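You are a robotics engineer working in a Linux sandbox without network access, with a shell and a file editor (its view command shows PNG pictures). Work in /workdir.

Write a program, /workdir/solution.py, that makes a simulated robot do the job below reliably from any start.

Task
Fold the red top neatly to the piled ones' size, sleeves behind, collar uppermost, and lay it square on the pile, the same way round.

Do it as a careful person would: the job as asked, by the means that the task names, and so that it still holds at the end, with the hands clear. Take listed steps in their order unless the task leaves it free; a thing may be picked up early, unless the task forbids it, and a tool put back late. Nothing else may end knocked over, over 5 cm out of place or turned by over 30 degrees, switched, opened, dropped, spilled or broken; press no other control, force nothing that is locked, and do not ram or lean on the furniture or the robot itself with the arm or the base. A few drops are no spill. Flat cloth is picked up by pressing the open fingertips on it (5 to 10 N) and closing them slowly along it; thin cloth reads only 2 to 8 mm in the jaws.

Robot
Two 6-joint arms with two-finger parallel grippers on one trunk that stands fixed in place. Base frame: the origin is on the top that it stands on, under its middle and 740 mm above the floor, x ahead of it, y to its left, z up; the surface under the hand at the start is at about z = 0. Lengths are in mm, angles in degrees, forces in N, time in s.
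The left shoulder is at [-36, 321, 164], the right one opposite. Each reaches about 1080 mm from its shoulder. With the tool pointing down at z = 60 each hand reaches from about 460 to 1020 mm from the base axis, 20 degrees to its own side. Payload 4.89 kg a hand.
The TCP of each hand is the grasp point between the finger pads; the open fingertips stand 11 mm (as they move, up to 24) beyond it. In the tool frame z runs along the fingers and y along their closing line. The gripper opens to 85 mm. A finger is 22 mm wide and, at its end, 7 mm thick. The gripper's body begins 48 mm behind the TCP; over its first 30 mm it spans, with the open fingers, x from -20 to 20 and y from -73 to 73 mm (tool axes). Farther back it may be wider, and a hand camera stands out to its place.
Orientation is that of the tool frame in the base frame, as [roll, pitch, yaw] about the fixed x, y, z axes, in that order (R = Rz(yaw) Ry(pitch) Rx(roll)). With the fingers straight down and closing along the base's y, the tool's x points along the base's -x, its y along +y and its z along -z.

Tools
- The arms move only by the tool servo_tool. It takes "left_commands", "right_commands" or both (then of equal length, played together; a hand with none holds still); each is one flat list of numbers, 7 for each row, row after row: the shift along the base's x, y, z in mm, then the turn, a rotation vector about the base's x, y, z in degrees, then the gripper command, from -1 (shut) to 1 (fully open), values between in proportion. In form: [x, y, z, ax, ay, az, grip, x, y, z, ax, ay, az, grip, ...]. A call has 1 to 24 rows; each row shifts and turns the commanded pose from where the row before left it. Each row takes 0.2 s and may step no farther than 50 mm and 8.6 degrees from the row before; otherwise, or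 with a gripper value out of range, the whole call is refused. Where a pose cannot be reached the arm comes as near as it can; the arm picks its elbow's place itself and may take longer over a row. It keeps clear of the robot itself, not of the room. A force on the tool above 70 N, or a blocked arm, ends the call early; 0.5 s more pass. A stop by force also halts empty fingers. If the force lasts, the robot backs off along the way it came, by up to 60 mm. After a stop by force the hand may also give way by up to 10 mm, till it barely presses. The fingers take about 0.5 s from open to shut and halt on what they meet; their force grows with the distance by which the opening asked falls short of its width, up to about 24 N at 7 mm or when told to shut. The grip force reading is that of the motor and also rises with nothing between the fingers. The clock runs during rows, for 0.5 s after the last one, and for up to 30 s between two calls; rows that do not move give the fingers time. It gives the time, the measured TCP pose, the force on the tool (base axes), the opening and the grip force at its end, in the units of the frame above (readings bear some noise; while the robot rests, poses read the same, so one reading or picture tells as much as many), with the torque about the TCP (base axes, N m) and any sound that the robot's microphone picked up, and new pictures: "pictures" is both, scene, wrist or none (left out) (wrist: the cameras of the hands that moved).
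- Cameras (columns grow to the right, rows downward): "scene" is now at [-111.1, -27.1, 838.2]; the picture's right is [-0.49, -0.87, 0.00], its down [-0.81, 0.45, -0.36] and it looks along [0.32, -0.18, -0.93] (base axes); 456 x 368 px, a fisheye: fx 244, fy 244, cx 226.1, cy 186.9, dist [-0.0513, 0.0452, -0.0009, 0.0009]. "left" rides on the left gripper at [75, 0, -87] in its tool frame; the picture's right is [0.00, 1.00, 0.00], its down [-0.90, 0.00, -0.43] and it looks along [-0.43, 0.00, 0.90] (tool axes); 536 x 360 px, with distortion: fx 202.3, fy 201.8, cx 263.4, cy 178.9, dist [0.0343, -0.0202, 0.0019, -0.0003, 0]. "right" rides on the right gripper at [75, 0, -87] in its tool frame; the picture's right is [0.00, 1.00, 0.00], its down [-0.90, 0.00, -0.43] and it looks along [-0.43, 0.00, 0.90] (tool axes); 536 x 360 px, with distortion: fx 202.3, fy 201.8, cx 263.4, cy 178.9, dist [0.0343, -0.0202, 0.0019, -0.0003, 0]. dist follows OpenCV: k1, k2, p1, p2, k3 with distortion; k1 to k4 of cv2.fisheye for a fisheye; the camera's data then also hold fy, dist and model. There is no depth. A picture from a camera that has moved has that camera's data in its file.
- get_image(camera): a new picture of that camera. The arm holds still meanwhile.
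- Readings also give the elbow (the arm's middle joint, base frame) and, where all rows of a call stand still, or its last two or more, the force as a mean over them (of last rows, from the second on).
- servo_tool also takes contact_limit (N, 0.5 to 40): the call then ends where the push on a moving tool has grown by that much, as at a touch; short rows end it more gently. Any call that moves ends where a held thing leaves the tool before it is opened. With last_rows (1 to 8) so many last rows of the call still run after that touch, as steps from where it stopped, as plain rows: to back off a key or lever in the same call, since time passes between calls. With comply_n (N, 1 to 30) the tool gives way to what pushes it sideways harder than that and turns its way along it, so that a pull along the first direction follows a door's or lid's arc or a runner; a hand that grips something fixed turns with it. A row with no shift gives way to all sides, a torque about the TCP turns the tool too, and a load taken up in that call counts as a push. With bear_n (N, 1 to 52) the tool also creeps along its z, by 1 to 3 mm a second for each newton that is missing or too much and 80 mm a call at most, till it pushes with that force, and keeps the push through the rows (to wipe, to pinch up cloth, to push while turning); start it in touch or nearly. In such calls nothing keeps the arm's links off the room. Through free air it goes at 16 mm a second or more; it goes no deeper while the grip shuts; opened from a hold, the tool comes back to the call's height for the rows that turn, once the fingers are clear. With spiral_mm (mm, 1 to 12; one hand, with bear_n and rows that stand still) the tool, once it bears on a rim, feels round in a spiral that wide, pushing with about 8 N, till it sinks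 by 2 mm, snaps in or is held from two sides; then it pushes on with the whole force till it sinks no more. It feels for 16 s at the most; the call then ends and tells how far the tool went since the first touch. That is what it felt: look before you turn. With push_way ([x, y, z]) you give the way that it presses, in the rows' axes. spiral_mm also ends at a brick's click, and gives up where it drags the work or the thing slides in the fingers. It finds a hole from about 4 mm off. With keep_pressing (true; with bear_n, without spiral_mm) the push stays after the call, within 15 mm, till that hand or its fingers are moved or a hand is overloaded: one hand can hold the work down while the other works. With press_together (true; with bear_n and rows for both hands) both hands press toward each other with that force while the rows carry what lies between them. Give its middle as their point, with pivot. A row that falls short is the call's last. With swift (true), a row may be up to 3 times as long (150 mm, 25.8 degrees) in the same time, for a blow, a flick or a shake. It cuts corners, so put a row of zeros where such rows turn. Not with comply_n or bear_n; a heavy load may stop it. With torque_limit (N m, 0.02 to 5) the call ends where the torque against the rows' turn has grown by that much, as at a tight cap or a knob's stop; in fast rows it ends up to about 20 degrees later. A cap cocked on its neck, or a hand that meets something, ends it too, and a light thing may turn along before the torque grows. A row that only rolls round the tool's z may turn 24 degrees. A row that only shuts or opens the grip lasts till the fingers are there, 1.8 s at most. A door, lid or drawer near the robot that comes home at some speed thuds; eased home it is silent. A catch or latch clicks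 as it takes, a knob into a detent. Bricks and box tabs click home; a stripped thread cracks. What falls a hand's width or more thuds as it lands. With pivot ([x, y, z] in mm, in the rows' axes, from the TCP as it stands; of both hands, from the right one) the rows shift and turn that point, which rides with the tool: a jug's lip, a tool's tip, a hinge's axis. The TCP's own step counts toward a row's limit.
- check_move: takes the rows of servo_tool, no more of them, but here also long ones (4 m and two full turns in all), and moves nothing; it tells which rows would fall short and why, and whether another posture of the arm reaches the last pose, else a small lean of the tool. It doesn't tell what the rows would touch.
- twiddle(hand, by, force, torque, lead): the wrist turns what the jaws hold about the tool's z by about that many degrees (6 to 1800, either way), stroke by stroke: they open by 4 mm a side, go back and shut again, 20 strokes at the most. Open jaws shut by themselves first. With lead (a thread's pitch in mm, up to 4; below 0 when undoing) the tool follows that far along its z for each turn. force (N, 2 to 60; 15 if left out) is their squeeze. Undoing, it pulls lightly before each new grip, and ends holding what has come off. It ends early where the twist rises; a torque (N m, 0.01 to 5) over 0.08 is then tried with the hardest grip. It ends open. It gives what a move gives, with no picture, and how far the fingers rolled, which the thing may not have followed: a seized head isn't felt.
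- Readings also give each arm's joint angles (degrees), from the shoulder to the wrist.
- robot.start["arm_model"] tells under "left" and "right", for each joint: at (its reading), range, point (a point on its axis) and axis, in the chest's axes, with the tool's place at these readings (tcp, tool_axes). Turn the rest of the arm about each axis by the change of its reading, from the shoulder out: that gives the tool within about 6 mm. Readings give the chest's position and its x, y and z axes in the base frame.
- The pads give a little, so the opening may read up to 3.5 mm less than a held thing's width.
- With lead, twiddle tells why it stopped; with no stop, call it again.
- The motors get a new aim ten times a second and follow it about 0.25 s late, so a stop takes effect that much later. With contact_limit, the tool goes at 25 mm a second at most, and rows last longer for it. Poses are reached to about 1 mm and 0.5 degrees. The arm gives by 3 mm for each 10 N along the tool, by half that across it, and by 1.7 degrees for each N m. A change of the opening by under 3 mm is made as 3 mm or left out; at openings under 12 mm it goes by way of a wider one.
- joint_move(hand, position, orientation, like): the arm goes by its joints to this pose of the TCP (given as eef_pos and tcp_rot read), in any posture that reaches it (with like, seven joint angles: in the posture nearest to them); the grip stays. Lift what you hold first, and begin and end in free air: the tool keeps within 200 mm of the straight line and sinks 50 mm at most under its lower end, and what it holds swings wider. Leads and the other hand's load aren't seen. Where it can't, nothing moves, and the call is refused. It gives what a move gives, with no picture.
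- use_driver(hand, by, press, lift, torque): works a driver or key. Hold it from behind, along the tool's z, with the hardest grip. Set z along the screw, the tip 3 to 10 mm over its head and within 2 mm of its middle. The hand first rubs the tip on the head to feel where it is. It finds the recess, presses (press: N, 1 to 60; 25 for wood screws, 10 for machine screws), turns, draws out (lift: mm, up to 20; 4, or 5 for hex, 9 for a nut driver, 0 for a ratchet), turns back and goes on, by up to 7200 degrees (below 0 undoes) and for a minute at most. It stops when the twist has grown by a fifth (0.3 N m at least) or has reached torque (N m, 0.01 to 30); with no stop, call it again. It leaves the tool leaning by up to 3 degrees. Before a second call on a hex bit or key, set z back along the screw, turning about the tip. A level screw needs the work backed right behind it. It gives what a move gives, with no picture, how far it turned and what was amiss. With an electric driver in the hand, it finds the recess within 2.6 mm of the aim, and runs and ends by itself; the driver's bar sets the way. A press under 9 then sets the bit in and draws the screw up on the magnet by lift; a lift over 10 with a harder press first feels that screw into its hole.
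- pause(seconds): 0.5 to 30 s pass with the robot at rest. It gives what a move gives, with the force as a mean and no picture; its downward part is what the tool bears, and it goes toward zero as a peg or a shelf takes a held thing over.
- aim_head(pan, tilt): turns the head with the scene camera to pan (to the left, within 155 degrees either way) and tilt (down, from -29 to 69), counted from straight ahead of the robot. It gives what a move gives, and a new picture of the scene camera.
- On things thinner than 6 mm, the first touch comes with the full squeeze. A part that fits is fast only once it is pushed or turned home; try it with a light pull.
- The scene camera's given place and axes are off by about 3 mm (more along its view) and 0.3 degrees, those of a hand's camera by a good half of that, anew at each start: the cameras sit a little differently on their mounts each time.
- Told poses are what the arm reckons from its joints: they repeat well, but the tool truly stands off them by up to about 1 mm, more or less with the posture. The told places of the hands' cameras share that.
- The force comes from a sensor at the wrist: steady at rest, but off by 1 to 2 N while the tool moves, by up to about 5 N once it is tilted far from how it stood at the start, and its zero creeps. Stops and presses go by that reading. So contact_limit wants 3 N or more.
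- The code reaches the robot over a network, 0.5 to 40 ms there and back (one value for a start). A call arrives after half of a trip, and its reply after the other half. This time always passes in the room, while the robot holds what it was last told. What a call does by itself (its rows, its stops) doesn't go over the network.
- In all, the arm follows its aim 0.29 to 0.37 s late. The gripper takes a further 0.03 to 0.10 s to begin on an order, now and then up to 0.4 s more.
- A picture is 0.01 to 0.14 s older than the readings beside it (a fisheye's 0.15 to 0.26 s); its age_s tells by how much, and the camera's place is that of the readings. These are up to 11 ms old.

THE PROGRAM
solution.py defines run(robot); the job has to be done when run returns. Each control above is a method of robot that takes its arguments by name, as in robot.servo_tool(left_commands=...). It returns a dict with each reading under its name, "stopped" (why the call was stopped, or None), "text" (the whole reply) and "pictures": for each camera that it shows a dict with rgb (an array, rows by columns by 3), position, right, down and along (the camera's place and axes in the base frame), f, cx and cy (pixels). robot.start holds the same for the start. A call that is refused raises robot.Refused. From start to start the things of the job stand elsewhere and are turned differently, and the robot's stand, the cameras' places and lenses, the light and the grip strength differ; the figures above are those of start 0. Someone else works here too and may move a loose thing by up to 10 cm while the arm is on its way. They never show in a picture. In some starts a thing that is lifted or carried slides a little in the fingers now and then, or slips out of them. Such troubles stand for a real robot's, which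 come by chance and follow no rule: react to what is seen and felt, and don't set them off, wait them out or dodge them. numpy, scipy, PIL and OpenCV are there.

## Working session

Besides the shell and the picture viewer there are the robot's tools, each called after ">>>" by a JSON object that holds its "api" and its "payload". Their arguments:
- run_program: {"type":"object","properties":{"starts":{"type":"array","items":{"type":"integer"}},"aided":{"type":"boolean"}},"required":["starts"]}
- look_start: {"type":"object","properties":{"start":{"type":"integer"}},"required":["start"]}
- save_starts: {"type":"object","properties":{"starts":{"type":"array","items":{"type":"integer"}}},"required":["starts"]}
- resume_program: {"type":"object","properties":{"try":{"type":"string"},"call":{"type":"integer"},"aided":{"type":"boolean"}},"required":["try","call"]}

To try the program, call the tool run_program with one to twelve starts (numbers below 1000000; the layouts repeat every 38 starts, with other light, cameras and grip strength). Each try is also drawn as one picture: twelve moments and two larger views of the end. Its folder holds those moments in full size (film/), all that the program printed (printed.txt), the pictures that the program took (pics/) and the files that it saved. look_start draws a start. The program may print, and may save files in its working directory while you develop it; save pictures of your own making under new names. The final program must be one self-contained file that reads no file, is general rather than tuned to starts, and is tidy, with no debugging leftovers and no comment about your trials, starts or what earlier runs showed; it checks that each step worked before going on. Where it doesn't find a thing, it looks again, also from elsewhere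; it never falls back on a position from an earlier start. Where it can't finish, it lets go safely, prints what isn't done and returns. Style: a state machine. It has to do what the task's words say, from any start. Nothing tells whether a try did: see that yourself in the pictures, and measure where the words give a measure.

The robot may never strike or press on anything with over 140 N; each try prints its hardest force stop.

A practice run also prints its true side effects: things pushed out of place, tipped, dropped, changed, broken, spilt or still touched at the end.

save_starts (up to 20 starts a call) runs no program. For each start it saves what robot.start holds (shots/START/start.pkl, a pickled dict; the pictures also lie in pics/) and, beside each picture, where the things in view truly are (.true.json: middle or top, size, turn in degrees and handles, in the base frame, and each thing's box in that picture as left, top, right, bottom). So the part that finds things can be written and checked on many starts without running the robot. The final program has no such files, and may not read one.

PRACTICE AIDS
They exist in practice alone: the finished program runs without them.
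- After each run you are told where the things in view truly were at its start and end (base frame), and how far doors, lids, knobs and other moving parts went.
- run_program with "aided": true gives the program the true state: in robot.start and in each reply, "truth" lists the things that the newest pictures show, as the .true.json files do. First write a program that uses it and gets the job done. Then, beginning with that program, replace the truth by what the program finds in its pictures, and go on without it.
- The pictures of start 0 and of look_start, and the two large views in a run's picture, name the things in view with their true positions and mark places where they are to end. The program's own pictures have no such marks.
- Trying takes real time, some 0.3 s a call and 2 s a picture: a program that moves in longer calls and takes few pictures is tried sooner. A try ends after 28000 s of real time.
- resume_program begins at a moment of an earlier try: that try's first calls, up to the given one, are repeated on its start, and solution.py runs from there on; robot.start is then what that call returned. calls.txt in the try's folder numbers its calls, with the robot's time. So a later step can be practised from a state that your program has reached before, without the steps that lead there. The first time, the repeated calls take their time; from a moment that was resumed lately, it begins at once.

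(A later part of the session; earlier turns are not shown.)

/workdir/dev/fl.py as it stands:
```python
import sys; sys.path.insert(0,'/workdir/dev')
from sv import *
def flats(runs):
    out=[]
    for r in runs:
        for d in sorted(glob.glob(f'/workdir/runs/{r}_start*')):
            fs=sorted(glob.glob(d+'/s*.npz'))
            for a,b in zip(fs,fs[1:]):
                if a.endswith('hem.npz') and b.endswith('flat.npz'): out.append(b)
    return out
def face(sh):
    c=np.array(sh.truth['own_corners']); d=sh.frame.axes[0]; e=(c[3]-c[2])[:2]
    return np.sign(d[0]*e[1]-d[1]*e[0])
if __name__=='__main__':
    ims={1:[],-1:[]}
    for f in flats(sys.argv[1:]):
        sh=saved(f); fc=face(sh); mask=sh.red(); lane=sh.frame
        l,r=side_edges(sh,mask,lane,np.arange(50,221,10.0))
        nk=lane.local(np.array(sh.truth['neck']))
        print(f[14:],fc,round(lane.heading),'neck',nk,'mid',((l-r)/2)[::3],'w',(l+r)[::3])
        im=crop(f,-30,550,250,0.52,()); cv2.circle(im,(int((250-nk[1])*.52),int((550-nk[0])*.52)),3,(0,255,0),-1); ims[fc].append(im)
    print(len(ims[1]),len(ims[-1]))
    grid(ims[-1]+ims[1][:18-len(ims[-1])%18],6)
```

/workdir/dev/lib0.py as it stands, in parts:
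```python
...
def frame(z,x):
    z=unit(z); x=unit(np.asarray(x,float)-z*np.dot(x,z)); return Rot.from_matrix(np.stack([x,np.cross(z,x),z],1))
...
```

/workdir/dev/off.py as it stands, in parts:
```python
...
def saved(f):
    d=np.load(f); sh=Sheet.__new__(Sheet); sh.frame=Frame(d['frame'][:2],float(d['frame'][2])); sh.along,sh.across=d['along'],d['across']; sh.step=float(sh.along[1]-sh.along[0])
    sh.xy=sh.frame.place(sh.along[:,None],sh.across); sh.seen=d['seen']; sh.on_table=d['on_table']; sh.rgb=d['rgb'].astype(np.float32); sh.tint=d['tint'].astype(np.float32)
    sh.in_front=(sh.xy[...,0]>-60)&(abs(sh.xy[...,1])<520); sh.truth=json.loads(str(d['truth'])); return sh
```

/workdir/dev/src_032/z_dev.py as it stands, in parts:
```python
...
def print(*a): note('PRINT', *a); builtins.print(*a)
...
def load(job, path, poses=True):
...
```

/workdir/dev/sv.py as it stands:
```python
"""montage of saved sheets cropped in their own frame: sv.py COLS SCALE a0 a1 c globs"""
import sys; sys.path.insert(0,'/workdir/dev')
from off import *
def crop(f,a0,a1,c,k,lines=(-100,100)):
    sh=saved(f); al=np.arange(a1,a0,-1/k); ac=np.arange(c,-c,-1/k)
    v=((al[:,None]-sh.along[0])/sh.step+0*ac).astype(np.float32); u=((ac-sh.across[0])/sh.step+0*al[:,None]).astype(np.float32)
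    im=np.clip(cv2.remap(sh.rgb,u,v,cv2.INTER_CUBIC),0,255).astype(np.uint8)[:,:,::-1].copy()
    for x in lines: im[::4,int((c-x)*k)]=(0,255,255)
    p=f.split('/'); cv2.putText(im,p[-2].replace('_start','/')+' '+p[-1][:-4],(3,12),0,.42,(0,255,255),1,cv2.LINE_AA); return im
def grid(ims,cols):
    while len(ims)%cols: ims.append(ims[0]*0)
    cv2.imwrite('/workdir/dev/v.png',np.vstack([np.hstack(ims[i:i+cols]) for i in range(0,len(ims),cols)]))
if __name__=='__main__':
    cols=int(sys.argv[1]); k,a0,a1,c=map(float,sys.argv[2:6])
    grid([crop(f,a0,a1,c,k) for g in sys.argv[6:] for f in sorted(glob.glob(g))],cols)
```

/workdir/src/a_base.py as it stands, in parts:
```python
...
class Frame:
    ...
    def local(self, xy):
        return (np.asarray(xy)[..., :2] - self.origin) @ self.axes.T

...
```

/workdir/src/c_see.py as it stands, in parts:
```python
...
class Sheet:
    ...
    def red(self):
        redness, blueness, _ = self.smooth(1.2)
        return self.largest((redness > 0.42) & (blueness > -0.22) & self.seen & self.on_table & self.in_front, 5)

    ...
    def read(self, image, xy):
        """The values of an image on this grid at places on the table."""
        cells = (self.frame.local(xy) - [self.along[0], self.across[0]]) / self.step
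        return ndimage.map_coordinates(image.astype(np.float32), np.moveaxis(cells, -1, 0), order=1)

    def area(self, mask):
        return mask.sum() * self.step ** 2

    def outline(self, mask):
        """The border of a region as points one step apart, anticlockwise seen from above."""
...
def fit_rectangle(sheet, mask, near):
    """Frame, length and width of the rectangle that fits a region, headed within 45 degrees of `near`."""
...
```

View /workdir/dev/v.png

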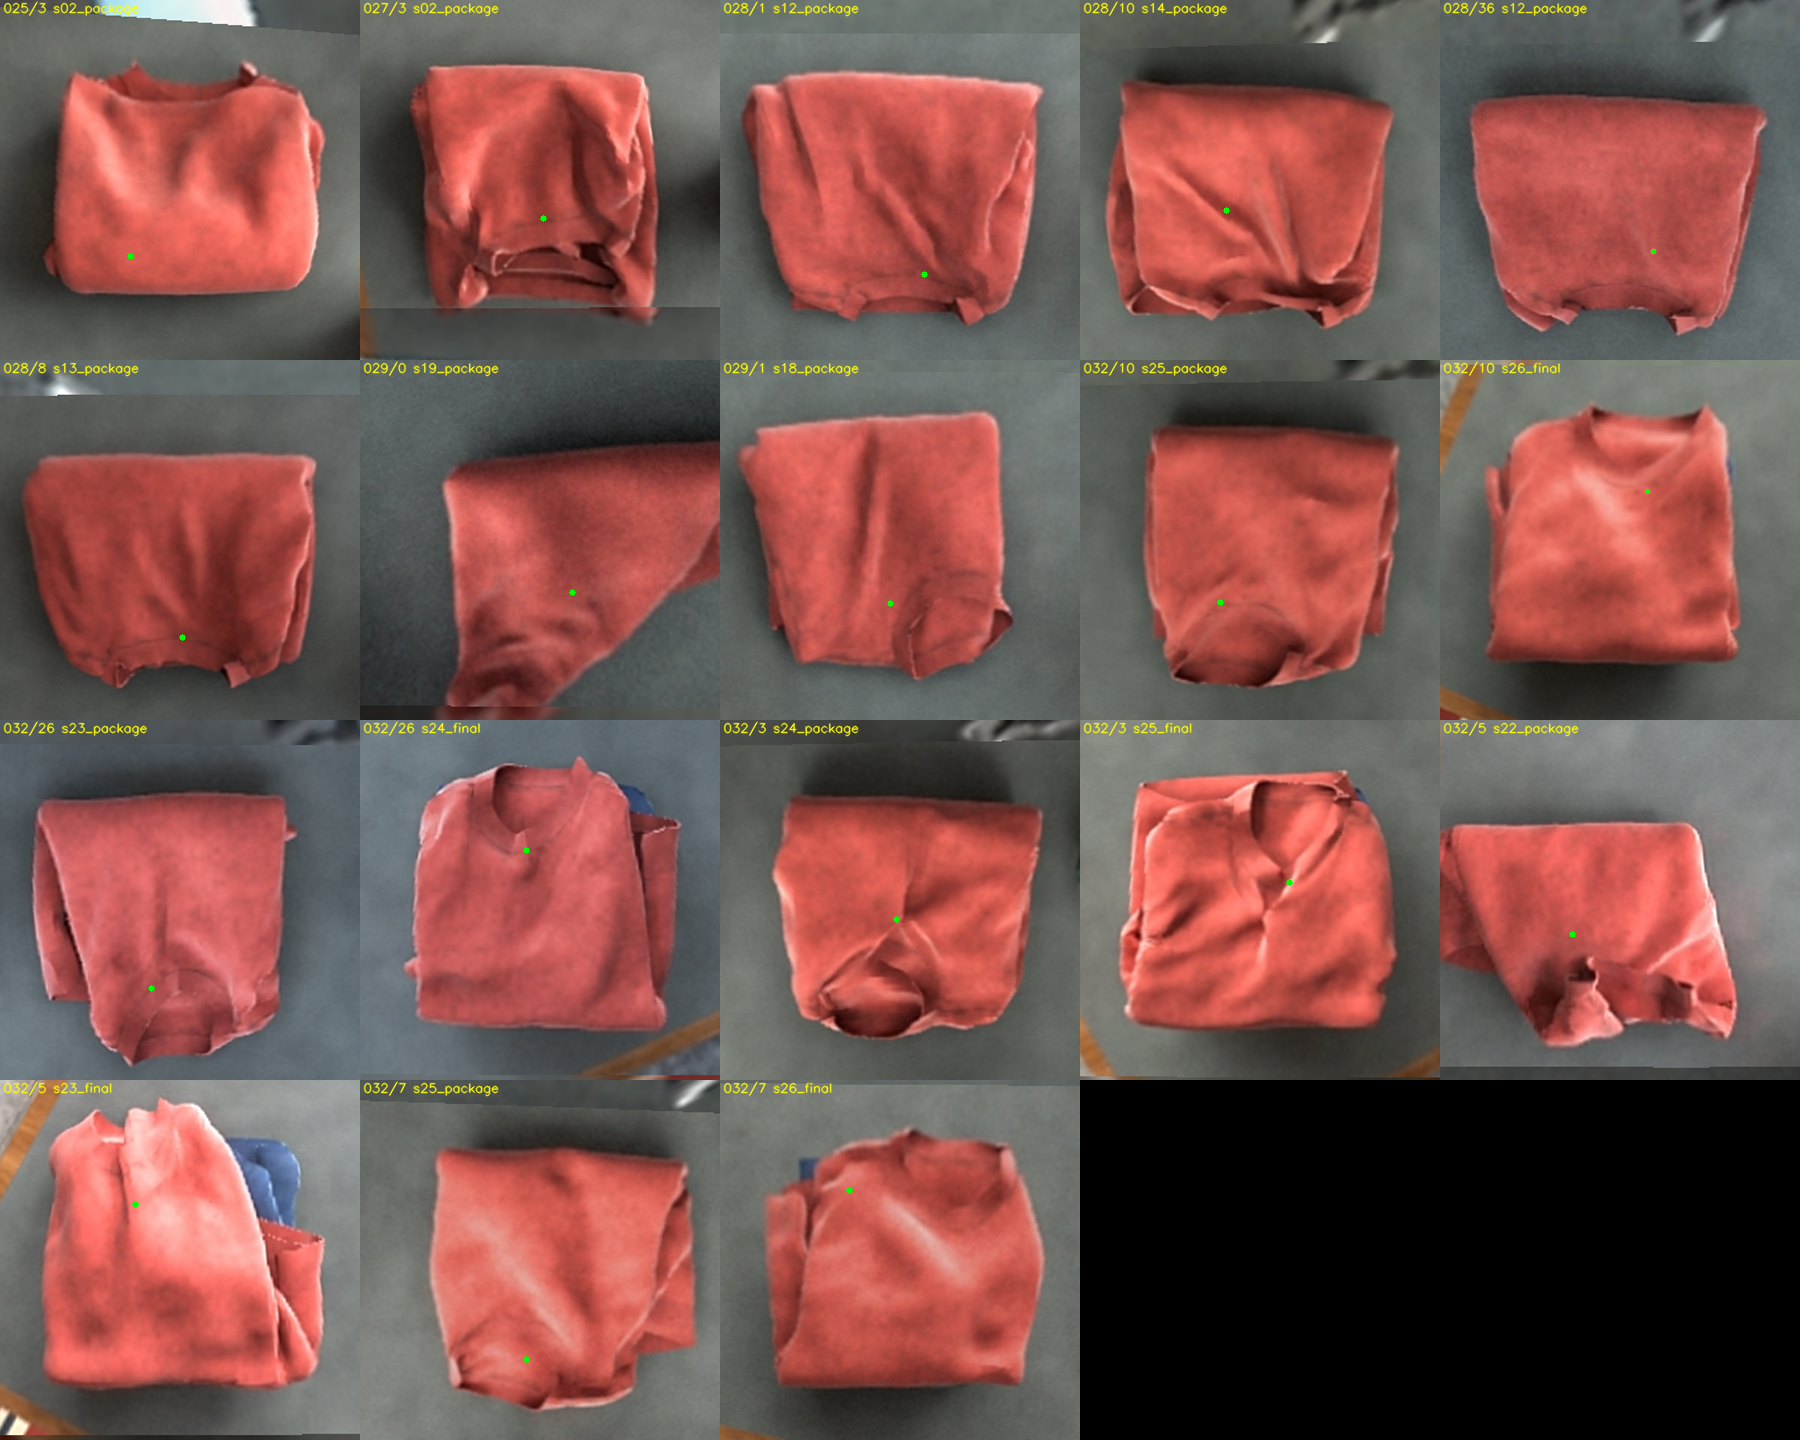

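```bash
cd /workdir; cat > dev/t14.py <<'E'
import sys; sys.path.insert(0,'/workdir/dev')
from fl import *
for f in sorted(glob.glob(f'/workdir/runs/{sys.argv[1]}*/s*_package.npz')+glob.glob(f'/workdir/runs/{sys.argv[1]}*/s*_final.npz')):
    sh=saved(f); m=sh.red(); fr,*size=fit_rectangle(sh,m,sh.frame.heading); t=sh.truth
    o=fr.local(sh.outline(m))
    print(f[14:].ljust(28),np.array(size),'box',o.min(0),o.max(0),'true',*fr.local(np.array(t['corners'])),'neck',fr.local(np.array(t['neck'])),t['neck'][2],'fill %.2f'%(sh.area(m)/size[0]/size[1]))
E
python3 dev/t14.py 032; ls runs/032_start10; cat runs/032_start10/printed.txt | tail; cat shots/10/pics/*scene*.true.json | head -60
```

```text
032_start10/s25_package.npz  [214. 204.] box [-111. -108.] [109. 104.] true [96. 94.] [-104.   77.] [-69. -96.] [  82. -109.] neck [-111.   32.] 4.0 fill 0.94
032_start10/s26_final.npz    [205. 201.] box [-104. -105.] [112. 106.] true [-98. -99.] [103. -80.] [ 74. 109.] [-92. 102.] neck [103. -33.] 51.0 fill 0.98
032_start26/s23_package.npz  [212. 203.] box [-119. -112.] [107. 106.] true [ 94. 103.] [-66.  92.] [-87. -83.] [101. -94.] neck [-113.   -7.] 2.0 fill 0.95
032_start26/s24_final.npz    [215. 213.] box [-110. -109.] [118. 111.] true [  69. -108.] [85. 85.] [-100.   92.] [ -93. -108.] neck [107.   9.] 47.0 fill 0.95
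032_start3/s24_package.npz   [193. 204.] box [-105. -112.] [ 98. 109.] true [89. 98.] [-80.  88.] [-82. -74.] [  82. -103.] neck [-103.   29.] 4.0 fill 0.97
032_start3/s25_final.npz     [212. 216.] box [-107. -113.] [108. 116.] true [107. -69.] [ 95. 100.] [-96. 102.] [-96. -88.] neck [ 98. -25.] 58.0 fill 0.97
032_start5/s22_package.npz   [176. 218.] box [-114. -118.] [105. 118.] true [ -0. 124.] [-103. -105.] [  66. -106.] [101. 101.] neck [-31. -37.] 40.0 fill 0.96
032_start5/s23_final.npz     [201. 183.] box [-106. -138.] [134.  94.] true [ -79. -130.] [134. -27.] [101.  99.] [-99.  82.] neck [122.  33.] 18.0 fill 1.13
032_start7/s25_package.npz   [210. 210.] box [-113. -106.] [107. 110.] true [99. 93.] [-88.  99.] [ -63. -109.] [ 91. -97.] neck [-105.   56.] 2.0 fill 0.93
032_start7/s26_final.npz     [203. 219.] box [-103. -117.] [111. 111.] true [-100.  -89.] [ 87. -93.] [ 70. 116.] [-90. 105.] neck [102. -48.] 61.0 fill 0.95
calls.txt
film
film.png
job_0000.0_survey.pkl
job_0002.8_choose_places.pkl
job_0004.5_take_heap.pkl
job_0018.8_hand_over.pkl
job_0036.1_hand_over.pkl
job_0056.5_stretch.pkl
job_0069.7_take_hem.pkl
job_0088.6_read_face.pkl
job_0093.2_take_cuff.pkl
job_0105.7_draw_crease.pkl
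job_0116.4_lay_sleeve.pkl
job_0123.1_fold_corner.pkl
job_0133.0_take_cuff.pkl
job_0143.2_draw_crease.pkl
job_0148.7_lay_sleeve.pkl
job_0153.4_fold_corner.pkl
job_0169.0_fold_in_half.pkl
job_0182.9_lay_on_pile.pkl
job_0206.2_verify.pkl
log.txt
pics
printed.txt
s01_pile.npz
s01_pile.png
s02_tip.npz
s02_tip.png
s03_tip.npz
s03_tip.png
s04_tip.npz
s04_tip.png
s05_tip.npz
s05_tip.png
s06_hem.npz
s06_hem.png
s07_flat.npz
s07_flat.png
s08_neck.npz
s08_neck.png
s09_flat.npz
s09_flat.png
s10_crease.npz
s10_crease.png
s11_crease.npz
s11_crease.png
s12_crease.npz
s12_crease.png
s13_crease.npz
s13_crease.png
s14_flat.npz
s14_flat.png
s15_flat.npz
s15_flat.png
s16_crease.npz
s16_crease.png
s17_crease.npz
s17_crease.png
s18_crease.npz
s18_crease.png
s19_crease.npz
s19_crease.png
s20_crease.npz
s20_crease.png
s21_flat.npz
s21_flat.png
s22_strip.npz
s22_strip.png
s23_drawn.npz
s23_drawn.png
s24_pile.npz
s24_pile.png
s25_package.npz
s25_package.png
s26_final.npz
s26_final.png
solution.py
{"time_s": 0.0, "things": [{"name": "red thermal top", "centre": [299.0, -50.0, 27.0], "corners": [[170.0, -12.0, 3.0], [241.0, -120.0, 1.0], [394.0, -87.0, 9.0], [295.0, 49.0, 13.0]], "top_z": 76.0, "own_corners": [[386.0, -93.0, 2.0], [172.0, -9.0, 4.0], [263.0, -13.0, 1.0], [317.0, -48.0, 1.0]], "lies_open": 0.16, "neck": [220.0, -93.0, 2.0], "box": [222, 143, 270, 201]}, {"name": "folded blue thermal top", "centre": [569.0, -301.0, 39.0], "size": [203.0, 204.0, 26.0], "yaw": 160.0, "tilt": 0, "foot_top_z": [26.0, 52.0], "box": [280, 93, 332, 140]}, {"name": "folded green thermal top", "centre": [593.0, -297.0, 13.0], "size": [203.0, 204.0, 26.0], "yaw": 158.0, "tilt": 0, "foot_top_z": [-2.0, 28.0], "box": [279, 99, 319, 142]}]}
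```

```bash
cd /workdir; python3 - <<'E'
import json,glob,numpy as np
np.set_printoptions(precision=0,suppress=True)
for d in sorted(glob.glob('shots/*'),key=lambda d:int(d.split('/')[1])):
    f=glob.glob(d+'/pics/*scene*.true.json')[0]; T=json.load(open(f))['things']
    P=[t for t in T if t['name'].startswith('folded')]
    if len(P)<2: print(d,len(P)); continue
    P.sort(key=lambda t:-t['centre'][2]); a=np.radians(P[0]['yaw']); R=np.array([[np.cos(a),np.sin(a)],[-np.sin(a),np.cos(a)]])
    print(d,[t['name'].split()[1] for t in P],P[0]['centre'],P[0]['yaw'],[(R@(np.array(t['centre'])-P[0]['centre'])[:2],t['yaw']-P[0]['yaw'],t['size']) for t in P[1:]])
E
python3 dev/sv.py 3 1.6 -150 150 150 'runs/032_start10/s01_pile.npz' 'runs/032_start3/s01_pile.npz' 'runs/032_start5/s01_pile.npz' 'runs/032_start7/s01_pile.npz' 'runs/032_start26/s01_pile.npz' 'runs/032_start8/s01_pile.npz'; grep -h "^pile" runs/032_start{10,3,5,7,26,8}/log.txt | cut -c1-170
```

```text
shots/0 ['blue', 'green'] [266.0, 172.0, 39.0] -80.0 [(array([-17., -15.]), -3.0, [203.0, 204.0, 26.0])]
shots/1 ['blue', 'green'] [568.0, -310.0, 39.0] 118.0 [(array([-11.,  -1.]), -3.0, [203.0, 204.0, 26.0])]
shots/2 ['blue', 'green'] [490.0, -193.0, 39.0] 113.0 [(array([-11.,  -1.]), -3.0, [203.0, 204.0, 26.0])]
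shots/3 ['blue', 'green'] [461.0, -234.0, 39.0] 108.0 [(array([-11.,   1.]), -2.0, [203.0, 204.0, 26.0])]
shots/4 ['blue', 'green'] [287.0, -84.0, 39.0] 114.0 [(array([-12.,  -1.]), -2.0, [203.0, 204.0, 26.0])]
shots/5 ['blue', 'green'] [564.0, -253.0, 39.0] 168.0 [(array([-18.,  -6.]), -2.0, [203.0, 204.0, 26.0])]
shots/6 ['blue', 'green'] [511.0, -262.0, 39.0] 156.0 [(array([-21., -14.]), -3.0, [203.0, 204.0, 26.0])]
shots/7 ['blue', 'green'] [531.0, -181.0, 39.0] 151.0 [(array([-20., -15.]), -3.0, [203.0, 204.0, 26.0])]
shots/8 ['blue', 'green'] [535.0, -323.0, 39.0] 116.0 [(array([-11.,  -1.]), -3.0, [203.0, 204.0, 26.0])]
shots/9 ['blue', 'green'] [547.0, -185.0, 39.0] 133.0 [(array([-13.,  -6.]), -3.0, [203.0, 204.0, 26.0])]
shots/10 ['blue', 'green'] [569.0, -301.0, 39.0] 160.0 [(array([-21., -12.]), -2.0, [203.0, 204.0, 26.0])]
shots/11 ['blue', 'green'] [565.0, -275.0, 39.0] 132.0 [(array([-12.,  -5.]), -2.0, [203.0, 204.0, 26.0])]
shots/12 ['blue', 'green'] [509.0, -202.0, 39.0] 121.0 [(array([-11.,  -1.]), -2.0, [203.0, 204.0, 26.0])]
shots/13 ['blue', 'green'] [527.0, -185.0, 39.0] 125.0 [(array([-12.,  -3.]), -2.0, [203.0, 204.0, 26.0])]
shots/14 ['blue', 'green'] [433.0, -285.0, 39.0] 138.0 [(array([-14., -13.]), -3.0, [203.0, 204.0, 26.0])]
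shots/15 ['blue', 'green'] [493.0, -295.0, 39.0] 136.0 [(array([-14.,  -9.]), -3.0, [203.0, 204.0, 26.0])]
shots/16 ['blue', 'green'] [482.0, -193.0, 39.0] 141.0 [(array([-16., -15.]), -3.0, [203.0, 204.0, 26.0])]
shots/17 ['blue', 'green'] [497.0, -258.0, 39.0] 172.0 [(array([-17.,  -3.]), -3.0, [203.0, 204.0, 26.0])]
shots/18 ['blue', 'green'] [549.0, -204.0, 39.0] 168.0 [(array([-19.,  -5.]), -2.0, [203.0, 204.0, 26.0])]
shots/19 ['blue', 'green'] [505.0, -232.0, 39.0] 132.0 [(array([-12.,  -6.]), -2.0, [203.0, 204.0, 26.0])]
shots/20 ['blue', 'green'] [563.0, -207.0, 39.0] 109.0 [(array([-11.,  -1.]), -3.0, [203.0, 204.0, 26.0])]
shots/21 1
shots/22 ['blue', 'green'] [446.0, -233.0, 39.0] 135.0 [(array([-13.,  -9.]), -2.0, [203.0, 204.0, 26.0])]
shots/23 ['blue', 'green'] [515.0, -223.0, 39.0] 119.0 [(array([-11.,  -1.]), -3.0, [203.0, 204.0, 26.0])]
shots/24 ['blue', 'green'] [513.0, -307.0, 39.0] 154.0 [(array([-21., -15.]), -2.0, [203.0, 204.0, 26.0])]
shots/25 ['blue', 'green'] [671.0, -253.0, 39.0] 136.0 [(array([-14., -10.]), -3.0, [203.0, 204.0, 26.0])]
shots/26 ['blue', 'green'] [509.0, -155.0, 39.0] 113.0 [(array([-11.,  -1.]), -2.0, [203.0, 204.0, 26.0])]
shots/27 ['blue', 'green'] [476.0, -212.0, 39.0] 118.0 [(array([-11.,  -1.]), -2.0, [203.0, 204.0, 26.0])]
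shots/28 ['blue', 'green'] [443.0, -219.0, 39.0] 153.0 [(array([-20., -15.]), -2.0, [203.0, 204.0, 26.0])]
shots/29 ['blue', 'green'] [488.0, -341.0, 39.0] 135.0 [(array([-13.,  -8.]), -3.0, [203.0, 204.0, 26.0])]
shots/30 ['blue', 'green'] [460.0, -234.0, 39.0] 120.0 [(array([-12.,  -2.]), -2.0, [203.0, 204.0, 26.0])]
shots/31 ['blue', 'green'] [572.0, -242.0, 39.0] 123.0 [(array([-12.,  -2.]), -3.0, [203.0, 204.0, 26.0])]
shots/32 ['blue', 'green'] [530.0, -248.0, 39.0] 161.0 [(array([-20., -11.]), -3.0, [203.0, 204.0, 26.0])]
shots/33 ['blue', 'green'] [540.0, -259.0, 39.0] 131.0 [(array([-12.,  -4.]), -3.0, [203.0, 204.0, 26.0])]
shots/34 ['blue', 'green'] [539.0, -199.0, 39.0] 105.0 [(array([-11.,   1.]), -3.0, [203.0, 204.0, 26.0])]
shots/35 ['blue', 'green'] [538.0, -246.0, 39.0] 166.0 [(array([-20.,  -7.]), -3.0, [203.0, 204.0, 26.0])]
shots/36 ['blue', 'green'] [491.0, -358.0, 39.0] 162.0 [(array([-21.,  -9.]), -2.0, [203.0, 204.0, 26.0])]
shots/37 ['blue', 'green'] [513.0, -289.0, 39.0] 107.0 [(array([-10.,   0.]), -2.0, [203.0, 204.0, 26.0])]
pile Pile(frame=Frame(origin=([ 573., -300.]), heading=(247.11816626516188)), length=(192.1390147277035), width=(179.34837800381914), height=50.0) 35.0
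pile Pile(frame=Frame(origin=([ 575., -304.]), heading=(247.90029177653057)), length=(193.16015904193873), width=(183.29415853245354), height=50.0) 33.6
pile Pile(frame=Frame(origin=([ 460., -240.]), heading=(194.86093993478246)), length=(198.12999229741607), width=(182.9936958856846), height=50.0) 28.8
pile Pile(frame=Frame(origin=([ 460., -240.]), heading=(194.51698133616054)), length=(198.25022791548136), width=(182.85884294759404), height=50.0) 29.4
pile Pile(frame=Frame(origin=([ 574., -254.]), heading=(255.08995846833284)), length=(193.33374212266267), width=(196.45448608022474), height=50.0) 29.8
pile Pile(frame=Frame(origin=([ 574., -254.]), heading=(254.44247596958843)), length=(193.3528104720399), width=(195.5335886228749), height=50.0) 35.1
pile Pile(frame=Frame(origin=([ 534., -183.]), heading=(238.2766068699307)), length=(192.76581155567072), width=(186.63448216075415), height=50.0) 32.6
pile Pile(frame=Frame(origin=([ 534., -183.]), heading=(238.55690191526386)), length=(192.5327831453952), width=(187.36392997893648), height=50.0) 27.8
pile Pile(frame=Frame(origin=([ 511., -163.]), heading=(200.93524300687068)), length=(198.13725299028988), width=(182.46678025954935), height=50.0) 29.7
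pile Pile(frame=Frame(origin=([ 510., -163.]), heading=(200.83577337655703)), length=(198.7685493375748), width=(182.3676986188551), height=50.0) 27.5
pile Pile(frame=Frame(origin=([ 534., -328.]), heading=(204.0870167699478)), length=(197.50794200501133), width=(183.52721022366148), height=50.0) 31.9
```

View /workdir/dev/v.png

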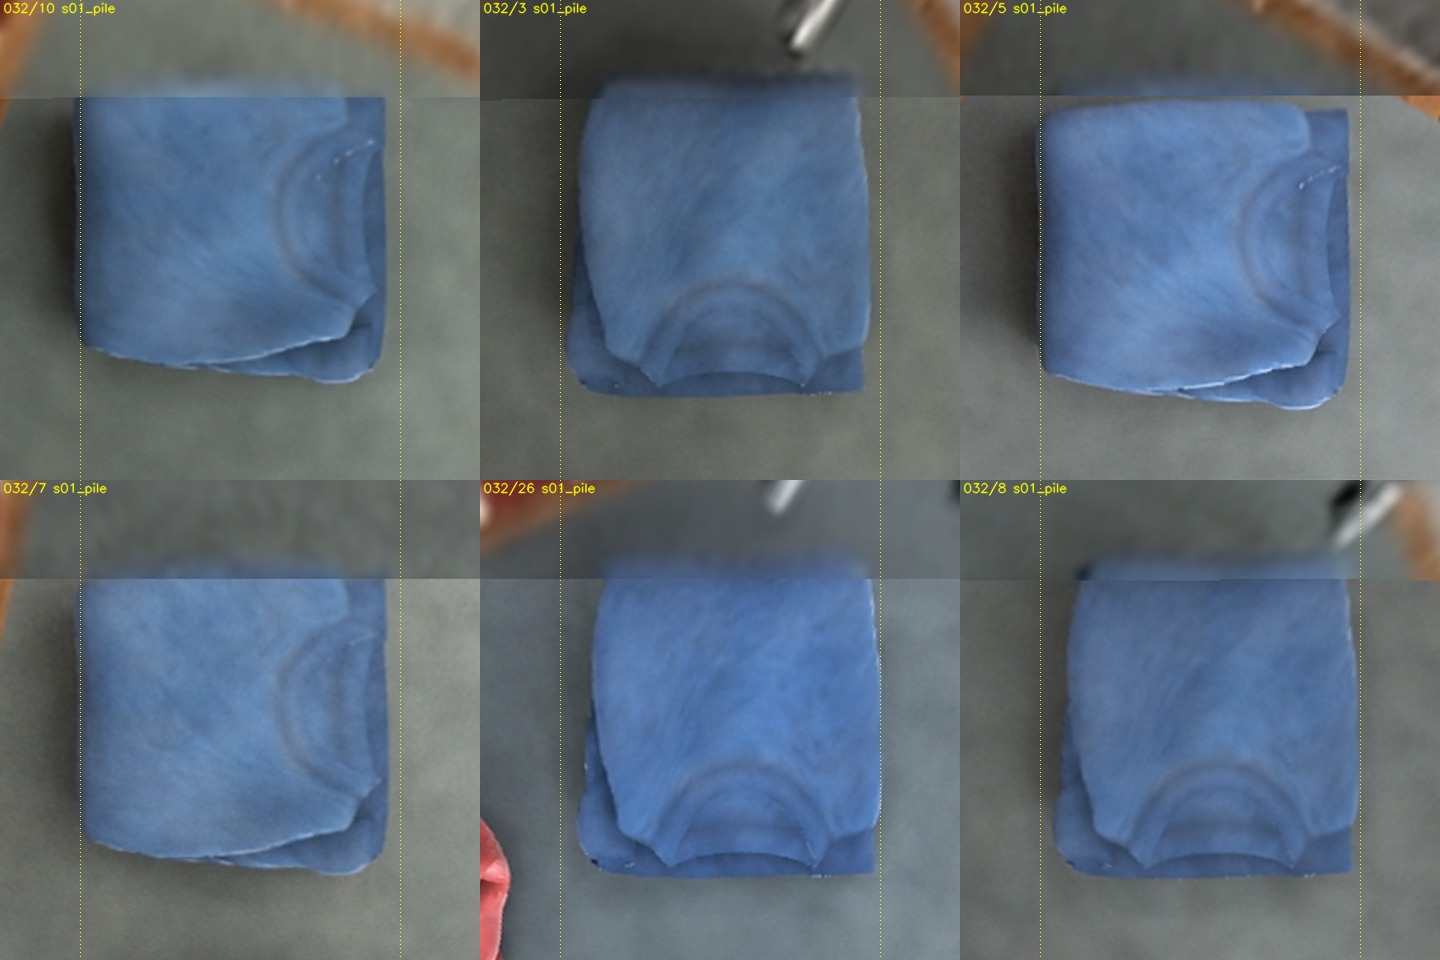

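```bash
cd /workdir; grep -l "PILE MOVED" runs/*/log.txt; python3 - <<'E'
import re,glob
for f in sorted(glob.glob('runs/*/log.txt')):
    P=[tuple(float(x) for x in m) for m in re.findall(r'^pile Pile\(frame=Frame\(origin=\(\[ *(-?\d+)\.?, *(-?\d+)',open(f).read(),re.M)]
    if len(P)>1 and max(abs(P[0][0]-p[0])+abs(P[0][1]-p[1]) for p in P)>8: print(f,P)
E
cat dev/mock_more.py; grep -n "truth\|def " dev/mock.py | head -40
```

```text
def _truth(name):
    return [t for t in json.load(open(f'/workdir/shots/{N}/pics/000_scene.true.json'))['things'] if name in t['name']]
def state():
    import inspect
    return [f.function for f in inspect.stack(0)]
def find_pile(sheet, near):
    t=_truth('blue')
    if not t: t=[dict(centre=[560,-300],yaw=118)]
    return Pile(Frame(np.array(t[0]['centre'][:2]), t[0]['yaw']+90), 195,195,PILE_HEIGHT), 1
_blue=Sheet.blue
_red=Sheet.red
def red(s):
    st=state()
    if 'take_heap' in st: return _red(s)
    if 'verify' in st: return JOB.room.pile.distance(s.xy)<0
    if 'lay_on_pile' in st: return abs(JOB.package.local(s.xy)).max(-1)<100
    if 'fold_in_half' in st:
        l=JOB.body.local(s.xy); return (abs(l[...,1])<98)&(l[...,0]>(0 if s.step<2 else 100))&(l[...,0]<405)
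    if 'draw_crease' in st:
        l=JOB.body.local(s.xy); p=JOB.arms.here[JOB.holder].point; c=abs(JOB.body.local(p)[1]); R=395 if JOB.open_sides[0]<0 else 410; e=(R*R-c*c-p[2]**2)/(2*(R+c))
        return (abs(l[...,1])<e)&(l[...,0]>0)&(l[...,0]<400)
    if 'flat_view' in st:
        l=JOB.lane().local(s.xy)
        return (abs(l[...,1])<142+l[...,0]/15)&(l[...,0]>0)&(l[...,0]<400)|(abs(abs(l[...,1])-130)<30)&(l[...,0]>300)&(l[...,0]<490)
    return np.ones(s.seen.shape,bool)
Sheet.red=red
_tip=find_tip
def find_tip(sh,m,away):
    if 'hand_over' not in state(): return _tip(sh,m,away)
    f=JOB.chosen['trail '+JOB.holder]; a=90 if JOB.passes==0 else 0
    return f.place(a+25),f.heading,f.place(a)
def find_hem(sh,m): return (JOB.lane() if 'read_face' in state() else JOB.hem_place()),283,0
def find_neck(sh,m,start): return JOB.lane().place(415),0
def find_collar(sh,m,n): return None if 'read_face' in state() else 0
_spindle=find_spindle
def find_spindle(sh):
    p=_spindle(sh)
    if 'clear_shoulder' in state():
        a=p-ARM_BASE[:2]; p=ARM_BASE[:2]+a*231/length(a)
    return p
def snap(*a): pass
SKIP_TURN=False
def keep(*a): pass
def servo_fix(f):
    def g(s,**k):
        r=f(s,**k)
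        if 'clear_shoulder' in state() and r['right_width']<3: r['right_width']=10
        return r
    return g
Mock.servo_tool=servo_fix(Mock.servo_tool)
def find_hanging_body(*a): return 40,290,260
Job.watch_pile=lambda s:None
6:    def __init__(s,n):
8:    def servo_tool(s,**k):
20:    def aim_head(s,**k): return s.r
21:    def get_image(s,**k): return s.r
```

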